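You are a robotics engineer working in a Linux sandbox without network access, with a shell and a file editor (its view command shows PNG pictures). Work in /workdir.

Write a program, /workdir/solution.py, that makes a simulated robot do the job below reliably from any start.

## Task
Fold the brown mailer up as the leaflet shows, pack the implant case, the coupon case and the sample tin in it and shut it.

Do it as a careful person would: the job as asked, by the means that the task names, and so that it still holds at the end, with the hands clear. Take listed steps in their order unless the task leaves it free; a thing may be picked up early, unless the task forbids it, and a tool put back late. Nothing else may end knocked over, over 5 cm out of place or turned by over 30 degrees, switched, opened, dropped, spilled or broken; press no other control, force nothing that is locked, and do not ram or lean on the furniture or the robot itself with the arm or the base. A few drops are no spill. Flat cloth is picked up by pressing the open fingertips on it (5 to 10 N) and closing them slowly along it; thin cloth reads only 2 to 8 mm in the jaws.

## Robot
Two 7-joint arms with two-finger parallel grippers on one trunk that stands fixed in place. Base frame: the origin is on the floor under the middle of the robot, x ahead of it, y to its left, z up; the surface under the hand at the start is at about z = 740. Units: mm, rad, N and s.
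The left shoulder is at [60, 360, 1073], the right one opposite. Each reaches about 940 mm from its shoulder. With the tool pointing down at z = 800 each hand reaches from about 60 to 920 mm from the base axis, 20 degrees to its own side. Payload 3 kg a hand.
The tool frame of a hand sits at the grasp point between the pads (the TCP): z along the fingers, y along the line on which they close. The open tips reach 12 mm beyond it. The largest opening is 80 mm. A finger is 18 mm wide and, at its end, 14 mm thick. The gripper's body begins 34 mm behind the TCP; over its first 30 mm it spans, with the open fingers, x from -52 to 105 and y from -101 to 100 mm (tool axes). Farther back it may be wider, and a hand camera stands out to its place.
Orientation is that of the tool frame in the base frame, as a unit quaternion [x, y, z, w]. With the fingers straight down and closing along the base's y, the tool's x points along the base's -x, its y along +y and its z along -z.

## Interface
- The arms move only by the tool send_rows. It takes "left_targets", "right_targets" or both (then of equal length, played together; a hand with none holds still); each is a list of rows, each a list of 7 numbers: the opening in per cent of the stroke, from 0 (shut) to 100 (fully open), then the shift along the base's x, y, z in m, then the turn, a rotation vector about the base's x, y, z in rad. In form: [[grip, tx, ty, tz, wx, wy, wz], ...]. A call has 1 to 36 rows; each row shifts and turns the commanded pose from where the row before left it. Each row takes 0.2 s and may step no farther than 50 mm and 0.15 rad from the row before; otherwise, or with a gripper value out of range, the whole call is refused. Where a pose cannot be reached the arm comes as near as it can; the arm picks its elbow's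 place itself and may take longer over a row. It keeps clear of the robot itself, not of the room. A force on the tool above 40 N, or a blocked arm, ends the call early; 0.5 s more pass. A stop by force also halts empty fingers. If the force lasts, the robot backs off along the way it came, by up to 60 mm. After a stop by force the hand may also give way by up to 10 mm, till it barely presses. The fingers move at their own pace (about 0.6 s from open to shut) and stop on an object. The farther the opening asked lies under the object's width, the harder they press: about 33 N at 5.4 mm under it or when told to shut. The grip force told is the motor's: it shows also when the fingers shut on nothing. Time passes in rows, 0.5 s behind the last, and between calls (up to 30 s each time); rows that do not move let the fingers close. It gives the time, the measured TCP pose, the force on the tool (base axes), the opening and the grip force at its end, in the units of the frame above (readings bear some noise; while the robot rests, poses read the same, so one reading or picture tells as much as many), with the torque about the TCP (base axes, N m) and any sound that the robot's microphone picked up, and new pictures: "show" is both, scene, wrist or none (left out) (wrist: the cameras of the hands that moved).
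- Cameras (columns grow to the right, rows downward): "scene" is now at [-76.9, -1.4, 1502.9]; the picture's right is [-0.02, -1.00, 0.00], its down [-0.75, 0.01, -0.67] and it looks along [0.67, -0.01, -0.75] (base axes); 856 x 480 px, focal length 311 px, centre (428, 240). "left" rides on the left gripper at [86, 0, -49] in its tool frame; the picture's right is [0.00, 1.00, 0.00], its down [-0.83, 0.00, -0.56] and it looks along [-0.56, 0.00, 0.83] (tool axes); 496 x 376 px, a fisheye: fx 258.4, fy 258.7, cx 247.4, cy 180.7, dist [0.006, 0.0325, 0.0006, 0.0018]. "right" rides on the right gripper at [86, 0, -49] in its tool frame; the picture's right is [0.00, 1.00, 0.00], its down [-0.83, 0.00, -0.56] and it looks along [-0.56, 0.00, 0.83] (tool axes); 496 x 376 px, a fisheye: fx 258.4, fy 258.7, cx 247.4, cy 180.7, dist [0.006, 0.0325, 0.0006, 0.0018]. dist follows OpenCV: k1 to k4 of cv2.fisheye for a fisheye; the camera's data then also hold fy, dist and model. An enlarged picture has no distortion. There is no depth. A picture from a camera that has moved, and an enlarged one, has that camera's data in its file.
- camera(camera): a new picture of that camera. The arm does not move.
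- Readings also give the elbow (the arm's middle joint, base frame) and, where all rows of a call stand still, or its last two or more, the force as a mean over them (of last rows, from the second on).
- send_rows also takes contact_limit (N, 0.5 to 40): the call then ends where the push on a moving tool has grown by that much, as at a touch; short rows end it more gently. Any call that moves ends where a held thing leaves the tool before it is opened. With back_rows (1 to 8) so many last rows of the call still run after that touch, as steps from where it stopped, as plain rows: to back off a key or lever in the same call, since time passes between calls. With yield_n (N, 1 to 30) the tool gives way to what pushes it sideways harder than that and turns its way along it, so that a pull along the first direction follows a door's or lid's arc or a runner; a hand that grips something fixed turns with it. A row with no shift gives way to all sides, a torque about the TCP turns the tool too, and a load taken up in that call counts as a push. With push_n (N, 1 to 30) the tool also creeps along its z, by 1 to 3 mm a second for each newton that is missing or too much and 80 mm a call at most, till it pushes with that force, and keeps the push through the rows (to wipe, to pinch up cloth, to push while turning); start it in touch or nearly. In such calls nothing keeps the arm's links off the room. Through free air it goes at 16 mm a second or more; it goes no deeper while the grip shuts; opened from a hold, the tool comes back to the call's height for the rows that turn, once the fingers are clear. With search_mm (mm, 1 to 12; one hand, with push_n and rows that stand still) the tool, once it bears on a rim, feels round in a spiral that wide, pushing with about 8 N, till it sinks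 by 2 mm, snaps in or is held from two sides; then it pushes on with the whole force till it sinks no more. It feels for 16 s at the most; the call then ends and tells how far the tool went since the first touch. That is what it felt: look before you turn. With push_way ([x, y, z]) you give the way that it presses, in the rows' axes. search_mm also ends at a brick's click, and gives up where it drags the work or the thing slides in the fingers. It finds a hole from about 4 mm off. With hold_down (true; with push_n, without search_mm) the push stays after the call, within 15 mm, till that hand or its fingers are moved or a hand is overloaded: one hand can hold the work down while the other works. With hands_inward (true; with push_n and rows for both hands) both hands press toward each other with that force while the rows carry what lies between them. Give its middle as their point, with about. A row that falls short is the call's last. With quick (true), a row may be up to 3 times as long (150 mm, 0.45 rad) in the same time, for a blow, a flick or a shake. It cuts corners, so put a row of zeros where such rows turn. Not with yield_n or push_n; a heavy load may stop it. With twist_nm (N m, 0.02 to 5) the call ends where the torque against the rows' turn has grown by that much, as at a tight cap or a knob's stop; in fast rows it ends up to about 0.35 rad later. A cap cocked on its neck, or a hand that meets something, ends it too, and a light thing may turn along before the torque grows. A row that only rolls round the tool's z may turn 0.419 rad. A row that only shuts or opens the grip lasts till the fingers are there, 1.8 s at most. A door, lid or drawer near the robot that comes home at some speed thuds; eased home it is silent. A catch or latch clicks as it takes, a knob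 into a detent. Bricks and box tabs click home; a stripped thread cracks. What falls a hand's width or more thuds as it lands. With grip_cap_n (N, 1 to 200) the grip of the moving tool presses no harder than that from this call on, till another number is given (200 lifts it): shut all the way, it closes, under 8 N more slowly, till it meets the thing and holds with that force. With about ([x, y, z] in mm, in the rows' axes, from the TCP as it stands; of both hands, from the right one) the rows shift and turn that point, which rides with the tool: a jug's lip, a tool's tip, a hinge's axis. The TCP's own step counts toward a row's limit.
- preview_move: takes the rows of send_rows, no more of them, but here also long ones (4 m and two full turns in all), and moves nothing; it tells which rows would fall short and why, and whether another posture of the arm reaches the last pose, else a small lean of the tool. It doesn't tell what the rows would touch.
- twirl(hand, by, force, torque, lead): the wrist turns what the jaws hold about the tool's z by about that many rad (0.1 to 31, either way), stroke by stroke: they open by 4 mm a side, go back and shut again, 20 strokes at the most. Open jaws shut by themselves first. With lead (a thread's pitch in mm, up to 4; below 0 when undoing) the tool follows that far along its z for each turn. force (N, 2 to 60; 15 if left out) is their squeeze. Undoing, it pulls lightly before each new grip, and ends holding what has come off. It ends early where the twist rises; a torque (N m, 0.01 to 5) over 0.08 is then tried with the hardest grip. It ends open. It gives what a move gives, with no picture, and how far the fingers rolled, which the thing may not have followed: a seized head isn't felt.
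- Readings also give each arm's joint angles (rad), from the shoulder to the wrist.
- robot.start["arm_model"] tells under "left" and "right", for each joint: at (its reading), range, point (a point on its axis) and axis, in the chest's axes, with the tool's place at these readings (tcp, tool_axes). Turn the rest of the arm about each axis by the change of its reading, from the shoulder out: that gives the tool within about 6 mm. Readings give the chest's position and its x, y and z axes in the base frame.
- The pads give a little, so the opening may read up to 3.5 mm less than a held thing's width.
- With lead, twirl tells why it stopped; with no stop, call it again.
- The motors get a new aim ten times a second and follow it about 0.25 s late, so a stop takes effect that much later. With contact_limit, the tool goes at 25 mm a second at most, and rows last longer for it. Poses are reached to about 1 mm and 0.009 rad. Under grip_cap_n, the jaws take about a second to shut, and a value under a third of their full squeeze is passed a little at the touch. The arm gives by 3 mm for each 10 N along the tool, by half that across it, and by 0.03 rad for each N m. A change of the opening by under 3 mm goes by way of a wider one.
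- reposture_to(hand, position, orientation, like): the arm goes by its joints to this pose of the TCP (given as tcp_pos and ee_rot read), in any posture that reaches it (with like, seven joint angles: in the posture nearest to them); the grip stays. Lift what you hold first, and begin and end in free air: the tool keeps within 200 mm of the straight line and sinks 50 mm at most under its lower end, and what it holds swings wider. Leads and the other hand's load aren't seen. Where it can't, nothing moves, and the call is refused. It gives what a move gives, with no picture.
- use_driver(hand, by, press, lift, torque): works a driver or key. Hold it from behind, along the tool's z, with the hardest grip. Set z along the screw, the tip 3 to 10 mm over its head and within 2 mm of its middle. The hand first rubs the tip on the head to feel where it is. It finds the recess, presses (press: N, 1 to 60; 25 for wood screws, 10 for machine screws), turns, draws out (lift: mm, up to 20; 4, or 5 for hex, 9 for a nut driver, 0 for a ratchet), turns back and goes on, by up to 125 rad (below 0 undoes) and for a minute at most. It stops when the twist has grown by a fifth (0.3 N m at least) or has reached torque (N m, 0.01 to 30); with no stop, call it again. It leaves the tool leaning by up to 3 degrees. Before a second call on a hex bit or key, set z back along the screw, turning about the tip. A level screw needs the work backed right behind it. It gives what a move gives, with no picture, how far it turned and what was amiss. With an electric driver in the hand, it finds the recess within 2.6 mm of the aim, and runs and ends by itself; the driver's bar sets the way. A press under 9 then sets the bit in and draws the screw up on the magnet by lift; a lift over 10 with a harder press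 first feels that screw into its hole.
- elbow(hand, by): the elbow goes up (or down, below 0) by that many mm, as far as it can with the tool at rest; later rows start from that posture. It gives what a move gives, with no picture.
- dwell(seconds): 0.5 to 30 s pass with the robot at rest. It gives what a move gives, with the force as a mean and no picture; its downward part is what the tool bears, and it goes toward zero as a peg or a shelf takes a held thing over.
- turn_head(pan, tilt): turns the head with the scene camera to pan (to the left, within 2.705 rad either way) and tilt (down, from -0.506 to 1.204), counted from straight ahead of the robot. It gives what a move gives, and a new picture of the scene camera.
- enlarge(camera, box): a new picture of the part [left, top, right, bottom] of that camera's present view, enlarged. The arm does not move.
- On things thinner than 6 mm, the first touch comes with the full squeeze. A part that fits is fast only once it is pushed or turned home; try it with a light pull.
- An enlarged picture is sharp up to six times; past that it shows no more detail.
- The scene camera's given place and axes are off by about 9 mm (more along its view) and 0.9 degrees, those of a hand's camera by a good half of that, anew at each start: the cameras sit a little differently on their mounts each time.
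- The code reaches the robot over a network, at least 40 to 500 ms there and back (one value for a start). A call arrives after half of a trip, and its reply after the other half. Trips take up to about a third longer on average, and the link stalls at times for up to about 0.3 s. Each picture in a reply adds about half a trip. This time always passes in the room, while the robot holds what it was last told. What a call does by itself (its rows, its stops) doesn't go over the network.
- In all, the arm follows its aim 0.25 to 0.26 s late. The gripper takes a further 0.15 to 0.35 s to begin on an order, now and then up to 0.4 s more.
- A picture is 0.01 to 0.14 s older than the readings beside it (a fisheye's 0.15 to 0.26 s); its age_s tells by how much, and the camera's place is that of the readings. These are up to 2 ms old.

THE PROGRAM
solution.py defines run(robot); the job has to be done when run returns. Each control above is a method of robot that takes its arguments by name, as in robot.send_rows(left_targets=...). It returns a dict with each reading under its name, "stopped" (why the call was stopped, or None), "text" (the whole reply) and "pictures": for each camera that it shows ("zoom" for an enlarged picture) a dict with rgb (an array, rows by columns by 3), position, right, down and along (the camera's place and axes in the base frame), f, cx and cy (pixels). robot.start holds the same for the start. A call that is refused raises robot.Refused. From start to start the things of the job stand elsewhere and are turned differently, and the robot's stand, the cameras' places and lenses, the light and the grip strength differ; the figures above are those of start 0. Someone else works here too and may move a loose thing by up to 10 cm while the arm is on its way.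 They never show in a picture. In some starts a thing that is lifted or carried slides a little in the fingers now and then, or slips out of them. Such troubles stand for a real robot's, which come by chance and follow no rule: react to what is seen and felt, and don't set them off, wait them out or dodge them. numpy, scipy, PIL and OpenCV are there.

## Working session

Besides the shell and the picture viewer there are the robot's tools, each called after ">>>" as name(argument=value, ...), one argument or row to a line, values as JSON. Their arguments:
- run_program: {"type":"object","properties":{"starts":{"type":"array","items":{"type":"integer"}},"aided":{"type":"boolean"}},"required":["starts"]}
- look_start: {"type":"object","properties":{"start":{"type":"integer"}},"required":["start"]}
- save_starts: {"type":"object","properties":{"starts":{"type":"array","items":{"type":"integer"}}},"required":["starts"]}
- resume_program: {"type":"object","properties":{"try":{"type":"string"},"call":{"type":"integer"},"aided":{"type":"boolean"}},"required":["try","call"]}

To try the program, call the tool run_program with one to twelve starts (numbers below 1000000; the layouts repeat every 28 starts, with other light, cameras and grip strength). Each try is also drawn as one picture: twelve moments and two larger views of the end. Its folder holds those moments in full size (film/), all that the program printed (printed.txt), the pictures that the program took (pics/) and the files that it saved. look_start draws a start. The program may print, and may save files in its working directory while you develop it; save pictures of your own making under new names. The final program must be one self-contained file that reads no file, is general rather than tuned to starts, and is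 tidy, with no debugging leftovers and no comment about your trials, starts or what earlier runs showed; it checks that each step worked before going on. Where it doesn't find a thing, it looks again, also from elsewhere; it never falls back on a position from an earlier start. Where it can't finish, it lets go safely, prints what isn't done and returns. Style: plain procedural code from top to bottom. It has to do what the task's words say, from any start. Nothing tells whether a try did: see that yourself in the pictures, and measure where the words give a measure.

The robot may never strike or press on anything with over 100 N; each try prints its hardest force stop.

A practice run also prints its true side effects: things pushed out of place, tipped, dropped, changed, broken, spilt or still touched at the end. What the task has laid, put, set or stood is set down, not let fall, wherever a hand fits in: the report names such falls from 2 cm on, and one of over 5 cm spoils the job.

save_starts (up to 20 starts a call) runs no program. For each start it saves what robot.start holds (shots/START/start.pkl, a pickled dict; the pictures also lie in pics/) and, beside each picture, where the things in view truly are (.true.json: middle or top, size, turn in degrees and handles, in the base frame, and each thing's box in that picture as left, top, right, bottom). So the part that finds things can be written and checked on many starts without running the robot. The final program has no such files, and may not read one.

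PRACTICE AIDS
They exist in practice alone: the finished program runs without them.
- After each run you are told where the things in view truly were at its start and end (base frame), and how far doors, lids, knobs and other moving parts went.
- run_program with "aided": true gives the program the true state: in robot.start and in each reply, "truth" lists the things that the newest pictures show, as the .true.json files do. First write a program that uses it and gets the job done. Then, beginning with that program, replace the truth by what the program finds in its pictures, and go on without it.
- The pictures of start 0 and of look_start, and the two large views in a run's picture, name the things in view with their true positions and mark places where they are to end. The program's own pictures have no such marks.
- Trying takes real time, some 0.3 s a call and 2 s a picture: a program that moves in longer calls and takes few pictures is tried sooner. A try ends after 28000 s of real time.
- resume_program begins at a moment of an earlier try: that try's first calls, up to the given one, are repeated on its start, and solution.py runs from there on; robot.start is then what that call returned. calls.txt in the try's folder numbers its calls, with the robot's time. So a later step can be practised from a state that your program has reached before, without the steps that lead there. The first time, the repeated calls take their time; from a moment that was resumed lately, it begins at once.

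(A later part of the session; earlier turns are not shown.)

```bash
cd /workdir; ls; ls dev; wc -l dev/*.py | tail -80
```

```text
dev
last.sh
mk.sh
mont.py
pics
rect.py
runs
shots
show.py
solution.py
start0
arm.py
card.py
e1.py
e10.py
e11.py
e12.py
e13.py
e14.py
e15.py
e16.py
e17.py
e18.py
e19.py
e2.py
e20.py
e21.py
e22.py
e23.py
e24.py
e25.py
e26.py
e27.py
e28.py
e29.py
e3.py
e30.py
e31.py
e32.py
e33.py
e34.py
e35.py
e36.py
e37.py
e38.py
e39.py
e4.py
e40.py
e41.py
e42.py
e43.py
e44.py
e45.py
e46.py
e47.py
e5.py
e6.py
e7.py
e8.py
e9.py
edge.py
geo.py
handview.py
lib0.py
lib1.py
rectall.py
steps.py
steps2.py
steps3.py
t_arm.py
   66 dev/arm.py
   29 dev/card.py
   19 dev/e1.py
   26 dev/e10.py
   24 dev/e11.py
   12 dev/e12.py
   21 dev/e13.py
   21 dev/e14.py
   13 dev/e15.py
   16 dev/e16.py
   13 dev/e17.py
   17 dev/e18.py
    9 dev/e19.py
   30 dev/e2.py
   21 dev/e20.py
   11 dev/e21.py
   16 dev/e22.py
   20 dev/e23.py
   20 dev/e24.py
    5 dev/e25.py
    5 dev/e26.py
    6 dev/e27.py
   17 dev/e28.py
    3 dev/e29.py
   23 dev/e3.py
    3 dev/e30.py
    3 dev/e31.py
   10 dev/e32.py
   13 dev/e33.py
    5 dev/e34.py
   16 dev/e35.py
   10 dev/e36.py
    5 dev/e37.py
    6 dev/e38.py
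    7 dev/e39.py
   15 dev/e4.py
    6 dev/e40.py
    9 dev/e41.py
    4 dev/e42.py
    8 dev/e43.py
    6 dev/e44.py
    7 dev/e45.py
    9 dev/e46.py
   12 dev/e47.py
   13 dev/e5.py
   14 dev/e6.py
   15 dev/e7.py
   24 dev/e8.py
    5 dev/e9.py
   12 dev/edge.py
   47 dev/geo.py
   21 dev/handview.py
  133 dev/lib0.py
   66 dev/lib1.py
   13 dev/rectall.py
  235 dev/steps.py
  128 dev/steps2.py
  184 dev/steps3.py
   12 dev/t_arm.py
 1539 total
```

```bash
cd /workdir; cat dev/lib0.py dev/arm.py dev/card.py dev/lib1.py
```

```text
import numpy as np, cv2
from scipy.spatial.transform import Rotation as Rot, Slerp
np.set_printoptions(precision=1, suppress=True, linewidth=200)
S = {}
DOWN = Rot.from_quat([0, 1, 0, 0])
def A(*a): return np.array(a, float)
def begin(robot):
    S['robot'] = robot; S['r'] = robot.start
    S['grip'] = {h: min(100, max(0, robot.start[h + '_grip_width'] / 0.8)) for h in ('left', 'right')}
    for h in S['grip']:
        if S['grip'][h] < 6: S['grip'][h] = 0
def call(name, **kw):
    r = getattr(S['robot'], name)(**kw)
    S['n'] = S.get('n', 0) + 1
    if 'left_tcp_pos' in r: S['r'] = r
    return r
def pose(h):
    r = S['r']; return A(*r[h + '_tcp_pos']), Rot.from_quat(r[h + '_ee_rot'])
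def rep(tag='',hands='lr'):
    r = S['r']
    print('#%d %s t=%.1f' % (S.get('n',0), tag, r['clock']), *['| %s %s F%s w%.1f' % (h[0], A(*r[h + '_tcp_pos']), A(*r[h + '_contact_force']), r[h+'_grip_width']) for h in ('left', 'right') if h[0] in hands])
    for l in r['text'].split('\n'):
        if not any(l.startswith(k) for k in ('clock','left_','right_','chest','head pan','left joints','right joints')): print('    >', l[:110])
def play(paths, **kw):
    """paths: hand -> list of (p, R) one per row"""
    n = max(len(v) for v in paths.values())
    rows = {}
    for h, path in paths.items():
        p, R = pose(h); rr = []
        for i in range(n):
            w = path[min(i, len(path) - 1)]
            if len(w) > 2: S['grip'][h] = w[2]
            rr.append([float(S['grip'][h]), *((w[0] - p) / 1000).tolist(), *(w[1] * R.inv()).as_rotvec().tolist()])
            p, R = w[0], w[1]
        rows[h] = rr
    for i in range(0, n, 36):
        r = call('send_rows', **{h + '_targets': rr[i:i + 36] for h, rr in rows.items()}, **kw)
        if r['stopped']: break
    return r
def line(p0, R0, p1, R1, step=40, turn=0.13, n=None):
    w = (R1 * R0.inv()).as_rotvec()
    n = n or max(1, int(np.ceil(max(np.linalg.norm(p1 - p0) / step, np.linalg.norm(w) / turn))))
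    return [(p0 + (p1 - p0) * k / n, Rot.from_rotvec(w * k / n) * R0) for k in range(1, n + 1)]
def route(h, pts, step=40, turn=0.13):
    p, R = pose(h); out = []
    for w in pts:
        q, Q = w[0], (w[1] if w[1] is not None else R)
        seg = line(p, R, A(*q), Q, w[3] if len(w)>3 else step, turn)
        if len(w) > 2 and w[2] is not None: seg = [s + (w[2],) for s in seg]
        out += seg; p, R = A(*q), Q
    return out
def move(h, *pts, step=40, **kw):
    return play({h: route(h, pts, step)}, **kw)
def Rz(d): return Rot.from_euler('z', d, degrees=True)
def Rx(d): return Rot.from_euler('x', d, degrees=True)
def Ry(d): return Rot.from_euler('y', d, degrees=True)
def project(pic, P):
    d = np.atleast_2d(P) - A(*pic['position'])
    x, y, z = d @ A(*pic['right']), d @ A(*pic['down']), d @ A(*pic['along'])
    if pic.get('model') == 'fisheye':
        r = np.hypot(x, y) + 1e-9; t = np.arctan2(r, z); k = pic['dist']
        s = t * (1 + k[0] * t**2 + k[1] * t**4 + k[2] * t**6 + k[3] * t**8) / r
        return np.c_[pic['cx'] + pic['f'] * x * s, pic['cy'] + pic['fy'] * y * s]
    return np.c_[pic['cx'] + pic['f'] * x / z, pic['cy'] + pic.get('fy', pic['f']) * y / z]
def zoom_at(P, half=200, cam='scene'):
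    pic = S.get('scene') or S['robot'].start['pictures']['scene']
    c = project(pic, P)[0]
    w = half * pic['f'] / np.linalg.norm(A(*P) - pic['position']); h = w * 480 / 856
    return call('enlarge', camera=cam, box=[int(c[0] - w), int(c[1] - h), int(c[0] + w), int(c[1] + h)])
def angles(r):
    print('    angles:', {t['name'].replace('brown mailer ', ''): t['now'] for t in r.get('truth', []) if 'now' in t}, [(t['centre'], t['yaw'], t['tilt']) for t in r.get('truth', []) if t['name'] == 'brown mailer'])

def raw(h, rows, **kw):
    return call('send_rows', **{h+'_targets': [[S['grip'][h], *(np.array(w[:3])/1000).tolist(), *(list(w[3:]) or [0,0,0])] for w in rows]}, **kw)
ZT = 740.0
def set_box(r):
    t = [t for t in r['truth'] if t['name'] == 'brown mailer'][0]
    S['c'] = A(t['centre'][0], t['centre'][1], ZT); S['Rb'] = Rz(t['yaw'])
def B(u, v, z): return S['c'] + S['Rb'].apply([u, v, z])
def Bv(u, v, z): return S['Rb'].apply([u, v, z])
def inB(p): return S['Rb'].inv().apply(A(*p) - S['c'])
def tool(cam, lean=0, toward=0):
    """camera side at azimuth cam (box frame), body leaning toward azimuth toward"""
    t = np.radians(toward)
    return S['Rb'] * Rot.from_rotvec(np.radians(lean) * A(-np.sin(t), np.cos(t), 0)) * Rz(cam - 180) * DOWN
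def at(P, R, local): return A(*P) - R.apply(local)
def repb(tag='', hands='lr'):
    r = S['r']
    print('#%d %s t=%.1f' % (S.get('n',0), tag, r['clock']), *['| %s %s F%s w%.1f' % (h[0], inB(A(*r[h + '_tcp_pos'])+pose(h)[1].apply([0,0,12])), S['Rb'].inv().apply(r[h + '_contact_force']), r[h+'_grip_width']) for h in ('left', 'right') if h[0] in hands])
    for l in r['text'].split('\n'):
        if not any(l.startswith(k) for k in ('clock','left_','right_','chest','head pan','left joints','right joints','stops so far')): print('    >', l[:130])
def look(half=200, P=(0,0,30)):
    r = zoom_at(B(*P), half)
    print('    ang:', {t['name'].replace('brown mailer ', ''): t['now'] for t in r.get('truth', []) if abs(t.get('now',0))>0.4}, [(t['centre'], t['yaw'], t['tilt']) for t in r.get('truth', []) if t['name'] == 'brown mailer'])
    return r
def force(h): return S['Rb'].inv().apply(S['r'][h+'_contact_force'])
def resume(robot):
    begin(robot)
    r=call('camera',camera='scene'); S['scene']=r['pictures']['scene']; set_box(r)
def mean(h,n=8):
    raw(h,[[0,0,0]]*n); return force(h)
SHORT={'front wall':'F','back wall':'B','lid':'Lid','tuck flap':'T','left front ear':'eLF','right front ear':'eRF','left back ear':'eLB','right back ear':'eRB','left outer wall':'oL','right outer wall':'oR','left wall top':'tL','right wall top':'tR','left inner wall':'iL','right inner wall':'iR','left lid wing':'wL','right lid wing':'wR'}
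def look(half=200, P=(0,0,30), tag='', setbox=False):
    r = zoom_at(B(*P), half)
    T = r.get('truth', [])
    print('    %s #%d ang:' % (tag, S['n']), ' '.join('%s=%.0f' % (SHORT.get(t['name'].replace('brown mailer ', ''), t['name']), t['now']) for t in T if abs(t.get('now',0))>0.6), *['box %s yaw %.0f tilt %s' % (inB(t['centre']), t['yaw'], t['tilt']) for t in T if t['name'] == 'brown mailer'])
    if setbox: set_box(r)
    return r
def tip(P, R, local=(0,0,12.3)): return at(B(*P), R, local)
def touch(h, n=22):
    raw(h, [[0,0,-1]]*n, contact_limit=2)
def hold(h, N=25):
    touch(h); raw(h, [[0,0,0]]*6, push_n=N, hold_down=True, push_way=[0,0,-1])
def arc_rows(out, L, degs):
    th = np.radians(degs); o = A(*out, 0)
    return [Bv(*(o*L*(np.cos(b)-np.cos(a)) + A(0,0,L*(np.sin(b)-np.sin(a))))) for a,b in zip(th,th[1:])]
def load(h, out, N):
    way = Bv(-out[0], -out[1], 0).tolist()
    for i in range(4):
        raw(h, [[0,0,0]]*6, push_n=N, push_way=way); f = force(h)[:2] @ A(*out)
        if f > 0.75*N: break
    return way
def touch(h, N=3, **kw):
    for i in range(4):
        raw(h, [[0,0,0]]*5, push_n=N, push_way=[0,0,-1], **kw)
        if force(h)[2] > 0.6*N: return
    print('no touch')
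def hold(h, N=25):
    touch(h); touch(h, N, hold_down=True)
def edge_lift(h, out, L, gap, degs=(0,10,19,27,35), over=(2.5,5,6.5,7,7)):
    o = A(*out, 0); th = np.radians(degs)
    pts = [o*(-gap-over[0])*k for k in (0,0.4,0.8,1,1)] + [o*(-gap - w + L*(np.cos(t)-1)) + A(0,0,L*np.sin(t)) for t, w in zip(th[1:], over[1:])]
    return raw(h, [Bv(*(b-a)) for a, b in zip(pts, pts[1:])])
SIDE = {'left': 1, 'right': -1}
def other(h): return 'left' if h == 'right' else 'right'
def rodrigues(a, t):
    K = np.array([[0, -a[2], a[1]], [a[2], 0, -a[0]], [-a[1], a[0], 0]])
    return np.eye(3) + np.sin(t) * K + (1 - np.cos(t)) * K @ K
def arm_setup(start):
    S['arm'] = {}
    C, c = np.array(start['chest axes']).T, A(*start['chest position'])
    for h, m in start['arm_model'].items():
        if h not in SIDE: continue
        ax = np.array(m['axis']) @ C.T
        S['arm'][h] = dict(at=A(*m['at']), lim=np.array(m['range']), pt=np.array(m['point']) @ C.T + c, ax=ax / np.linalg.norm(ax, axis=1)[:, None],
                           tcp=C @ A(*m['tcp']) + c, R=C @ np.array(m['tool_axes']).T)
def fk(h, q):
    m = S['arm'][h]; R, t = np.eye(3), np.zeros(3); pts, axes = [], []
    for p, a, d in zip(m['pt'], m['ax'], q - m['at']):
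        pts.append(R @ p + t); axes.append(R @ a)
        Q = rodrigues(a, d); t = t + R @ (p - Q @ p); R = R @ Q
    return np.array(pts), np.array(axes), R @ m['tcp'] + t, R @ m['R']
def swivel(h, pts):
    d = pts[4] - pts[0]; d /= np.linalg.norm(d)
    out = np.cross([0, 0, 1], d); out /= np.linalg.norm(out); up = np.cross(d, out)
    e = pts[3] - pts[0]
    return np.arctan2(SIDE[h] * e @ out, e @ up)
def ik(h, p, R, q, tilt=None, n=40):
    lim = S['arm'][h]['lim']; M = R.as_matrix(); q = q.copy()
    for _ in range(n):
        pts, axes, t, T = fk(h, q)
        e = np.r_[(p - t) / 300, Rot.from_matrix(M @ T.T).as_rotvec()]
        J = np.vstack([np.cross(axes, t - pts).T / 300, axes.T])
        if tilt is not None:
            s = swivel(h, pts)
            g = [(swivel(h, fk(h, q + 1e-4 * np.eye(7)[i])[0]) - s) / 1e-4 if i < 4 else 0 for i in range(7)]
            J, e = np.vstack([J, g]), np.r_[e, tilt - s]
        if np.abs(e).max() < 1e-3: return q
        dq = J.T @ np.linalg.solve(J @ J.T + 1e-3 * np.eye(len(e)), e)
        q = np.clip(q + dq / max(1, np.abs(dq).max() / 0.5), lim[:, 0], lim[:, 1])
    return None
def margin(h, q):
    lim = S['arm'][h]['lim']; return np.minimum(q - lim[:, 0], lim[:, 1] - q)
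def posture(h, p, R, tilts=(15, 5, 25, 35, -5)):
    best = None
    for k, tilt in enumerate(tilts):
        for q7 in (-2.4, -0.8, 0.8):
            q = ik(h, p, R, A(0.2, 0.3, 0.2, 2.0, 0, 1.0, q7), np.radians(tilt))
            if q is None: continue
            cost = 0.1 * k + np.sum(np.maximum(0, 0.5 - margin(h, q)) ** 2) * 4 + 0.05 * (q[0] ** 2 + q[2] ** 2)
            if best is None or cost < best[0]: best = cost, q
    return None if best is None else best[1]
def spheres(h, q):
    pts, axes, t, T = fk(h, q); z = T[:, 2]
    seg = [(pts[1], pts[3], 65), (pts[3], pts[4], 62), (pts[4], t - 207 * z, 58), (t - 250 * z, t - 130 * z, 52)]
    return [(a + (b - a) * s, r) for a, b, r in seg for s in np.linspace(0, 1, 8)]
def gap(ql, qr):
    a, b = spheres('left', ql), spheres('right', qr)
    return min(np.linalg.norm(p - q) - r - s for p, r in a for q, s in b)
def joints(h): return A(*S['r'][h + '_joint angles'])
def goto(h, p, R, grip=None):
    if 'arm' not in S: arm_setup(S['robot'].start if 'arm_model' in S['robot'].start else ARM0)
    q = posture(h, p, R)
    if grip is not None and grip != S['grip'][h]:
        S['grip'][h] = grip; raw(h, [[0, 0, 0]])
    r = call('reposture_to', hand=h, position=[float(x) for x in p], orientation=R.as_quat().tolist(), like=q.tolist())
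    if np.abs(joints(h) - q).max() > 0.3: print('   posture differs', h, q, joints(h))
    return r
ARM0 = {'arm_model': {'left': {'at': [0.1302, 0.07208, 0.07906, 1.95547, -0.00628, 1.11422, 0.21223], 'range': [[-2.86234, 2.86234], [-1.72788, 1.72788], [-2.86234, 2.86234], [0.10472, 3.03687], [-2.86234, 2.86234], [-0.57596, 3.12414], [-3.64774, 2.07694]], 'point': [[60.0, 360.0, 0.0], [60.0, 360.0, 0.0], [82.6, 357.0, 315.2], [163.1, 339.9, 309.3], [535.7, 260.3, 214.0], [535.7, 260.3, 214.0], [621.7, 241.8, 107.0]], 'axis': [[0.0, 0.0, -1.0], [0.1298, 0.9915, 0.0], [-0.0714, 0.0094, -0.9974], [0.2076, 0.9782, -0.0057], [-0.8775, 0.1888, 0.4409], [0.2104, 0.9776, 0.0], [0.0, 0.0, 1.0]], 'slides': [False, False, False, False, False, False, False], 'tcp': [621.7, 241.8, 7.0], 'tool_axes': [[-1.0, -0.0004, 0.0], [-0.0004, 1.0, 0.0], [0.0, 0.0, -1.0]]}, 'right': {'at': [0.08988, -0.07086, 0.07679, 2.39267, 0.0075, 0.81961, 0.16092], 'range': [[-2.86234, 2.86234], [-1.72788, 1.72788], [-2.86234, 2.86234], [0.10472, 3.03687], [-2.86234, 2.86234], [-0.57596, 3.12414], [-3.64774, 2.07694]], 'point': [[60.0, -360.0, 0.0], [60.0, -360.0, 0.0], [37.7, -362.0, 315.2], [118.9, -348.3, 321.0], [451.4, -293.6, 119.2], [451.4, -293.6, 119.2], [538.2, -279.5, 12.2]], 'axis': [[0.0, 0.0, 1.0], [-0.0897, 0.996, 0.0], [-0.0705, -0.0063, 0.9975], [-0.1656, 0.9862, -0.0054], [0.7214, 0.1174, -0.6825], [-0.1606, 0.987, 0.0], [0.0, 0.0, -1.0]], 'slides': [False, False, False, False, False, False, False], 'tcp': [538.2, -279.5, -87.8], 'tool_axes': [[-1.0, -0.0003, 0.0], [-0.0003, 1.0, 0.0], [0.0, 0.0, -1.0]]}}, 'chest axes': [[1.0, 0.0004, 0.0], [-0.0004, 1.0, 0.0], [0.0, 0.0, 1.0]], 'chest position': [-0.1, 0.1, 1073.0]}
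def mirror(poly): return [(-u, v) for u, v in poly][::-1]
def rect(u0, u1, v0, v1): return [(u0, v0), (u1, v0), (u1, v1), (u0, v1)]
def make_panels():
    P = {'base': (None, None, None, rect(-93.5, 93.5, -51.5, 51.5)),
         'F': ('base', (0, -51.5), (-1, 0), rect(-90, 90, -120.5, -51.5)),
         'B': ('base', (0, 51.5), (1, 0), rect(-90, 90, 51.5, 120.5)),
         'Lid': ('B', (0, 120.5), (1, 0), rect(-82, 82, 120.5, 220)),
         'T': ('Lid', (0, 220), (1, 0), [(-76.7, 220), (76.7, 220), (76.7, 262), (74, 272), (67, 279.3), (57, 282), (-57, 282), (-67, 279.3), (-74, 272), (-76.7, 262)])}
    ear = [(90, 54), (137.4, 54), (137.4, 103), (113, 117), (90, 118)]
    for s, n in ((1, 'R'), (-1, 'L')):
        m = (lambda p: p) if s > 0 else mirror
        P['e' + n + 'B'] = ('B', (s * 90, 0), (0, -s), m(ear))
        P['e' + n + 'F'] = ('F', (s * 90, 0), (0, -s), m([(u, -v) for u, v in ear][::-1]))
        P['o' + n] = ('base', (s * 93.5, 0), (0, -s), m(rect(93.5, 162.5, -52.5, 52.5)))
        P['t' + n] = ('o' + n, (s * 162.5, 0), (0, -s), m(rect(162.5, 169.3, -50, 50)))
        P['i' + n] = ('t' + n, (s * 169.3, 0), (0, -s), m([(169.3, -48.3), (236, -45.5), (236, 45.5), (169.3, 48.3)]))
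        P['w' + n] = ('Lid', (s * 82, 0), (0, -s), m([(82, 122), (100, 125), (116, 133), (131, 146), (142.3, 163), (142.3, 192), (82, 212.5)]))
    return P
PANELS = make_panels()
def frames(ang):
    """panel -> (R, t): flat point (u, v, z) -> box frame"""
    out = {}
    for n, (parent, p, a, _) in PANELS.items():
        if parent is None: out[n] = np.eye(3), np.zeros(3); continue
        Q = rodrigues(A(*a, 0), np.radians(ang.get(n, 0))); p = A(*p, 1.5); R, t = out[parent]
        out[n] = R @ Q, t + R @ (p - Q @ p)
    return out
def on(n, u, v, ang, z=1.5):
    R, t = frames(ang)[n]; return R @ A(u, v, z) + t
def aim(h):
    return S.setdefault('aim', {}).get(h) or pose(h)
def sync(h):
    p, R = pose(h); F = A(*S['r'][h + '_contact_force'])
    if np.linalg.norm(F) < 2: F = 0 * F
    z = R.apply([0, 0, 1])
    S.setdefault('aim', {})[h] = (p - 0.15 * F - 0.15 * z * (F @ z), R)
def play(paths, **kw):
    rows = {}
    for h in paths:
        fine, last = [], aim(h)
        for w in paths[h]: fine += [x + tuple(w[2:3]) for x in line(last[0], last[1], w[0], w[1], 45, 0.14)]; last = w
        paths[h] = fine
    n = max(len(v) for v in paths.values())
    for h, path in paths.items():
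        p, R = aim(h); rows[h] = []
        for i in range(n):
            w = path[min(i, len(path) - 1)]
            if len(w) > 2 and w[2] is not None: S['grip'][h] = w[2]
            rows[h].append([float(S['grip'][h]), *((w[0] - p) / 1000).tolist(), *(w[1] * R.inv()).as_rotvec().tolist()])
            p, R = w[0], w[1]
        S['aim'][h] = (p, R)
    for i in range(0, n, 36):
        r = call('send_rows', **{h + '_targets': rr[i:i + 36] for h, rr in rows.items()}, **kw)
        if r['stopped']: break
    for h in paths:
        if r['stopped'] or 'push_n' in kw or 'yield_n' in kw or np.linalg.norm(pose(h)[0] - aim(h)[0]) > 12: sync(h)
    if r['stopped'] and 'contact_limit' not in kw or 'out of reach' in r['text']: repb('TROUBLE')
    return r
def route(h, pts, step=40, turn=0.13):
    p, R = aim(h); out = []
    for w in pts:
        q, Q = w[0], (w[1] if w[1] is not None else R)
        seg = line(p, R, A(*q), Q, w[3] if len(w) > 3 else step, turn)
        if len(w) > 2 and w[2] is not None: seg = [s + (w[2],) for s in seg]
        out += seg; p, R = A(*q), Q
    return out
def raw(h, rows, **kw):
    p, R = aim(h); path = []
    for w in rows: p = p + A(*w[:3]); path.append((p, R))
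    return play({h: path}, **kw)
def grip(h, g, n=3, **kw):
    S['grip'][h] = g; return raw(h, [[0, 0, 0]] * n, **kw)
def rise(h, z):
    p, R = aim(h)
    if p[2] < ZT + z: move(h, (A(p[0], p[1], ZT + z), R), step=30)
_goto = goto
def goto(h, p, R, grip=None):
    r = _goto(h, p, R, grip); S.setdefault('aim', {})[h] = (A(*p), R); return r
def home(h, z=260):
    rise(h, z); goto(h, A(430, SIDE[h] * 400, ZT + z + 20), DOWN)
def truth(name):
    return [t for t in S['T'] if t['name'] == name][0]
def see(tag='', half=260, P=(0, 40, 40), setbox=True):
    r = look(half, P, tag, setbox and True); S['T'] = r['truth']
    S.setdefault('ang', {}).update({SHORT.get(t['name'].replace('brown mailer ', '')): t['now'] for t in r['truth'] if 'now' in t})
def set_box(r):
    T = [t for t in r['truth'] if t['name'] == 'brown mailer']
    if T: t = T[0]; S['c'] = A(t['centre'][0], t['centre'][1], ZT); S['Rb'] = Rz(t['yaw'])
def holder(h, P, R, N, g=0, z=120):
    goto(h, tip((P[0], P[1], z), R), R, g); move(h, (tip((P[0], P[1], 13), R), R), step=25); hold(h, N)
def shift_item(h, name, to):
    t = truth(name); R = Rz((t['yaw'] + 90) % 180 - 90) * DOWN; p = A(*t['centre'][:2], ZT + 18)
    goto(h, p + (0, 0, 90), R, 100); move(h, (p, R), step=20); grip(h, 0)
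    move(h, (p + (0, 0, 30), R), (A(*to, ZT + 48), R), (A(*to, ZT + 19), R, None, 10)); grip(h, 100); rise(h, 130)
def hold_for(h, N): hold(h, N)
```

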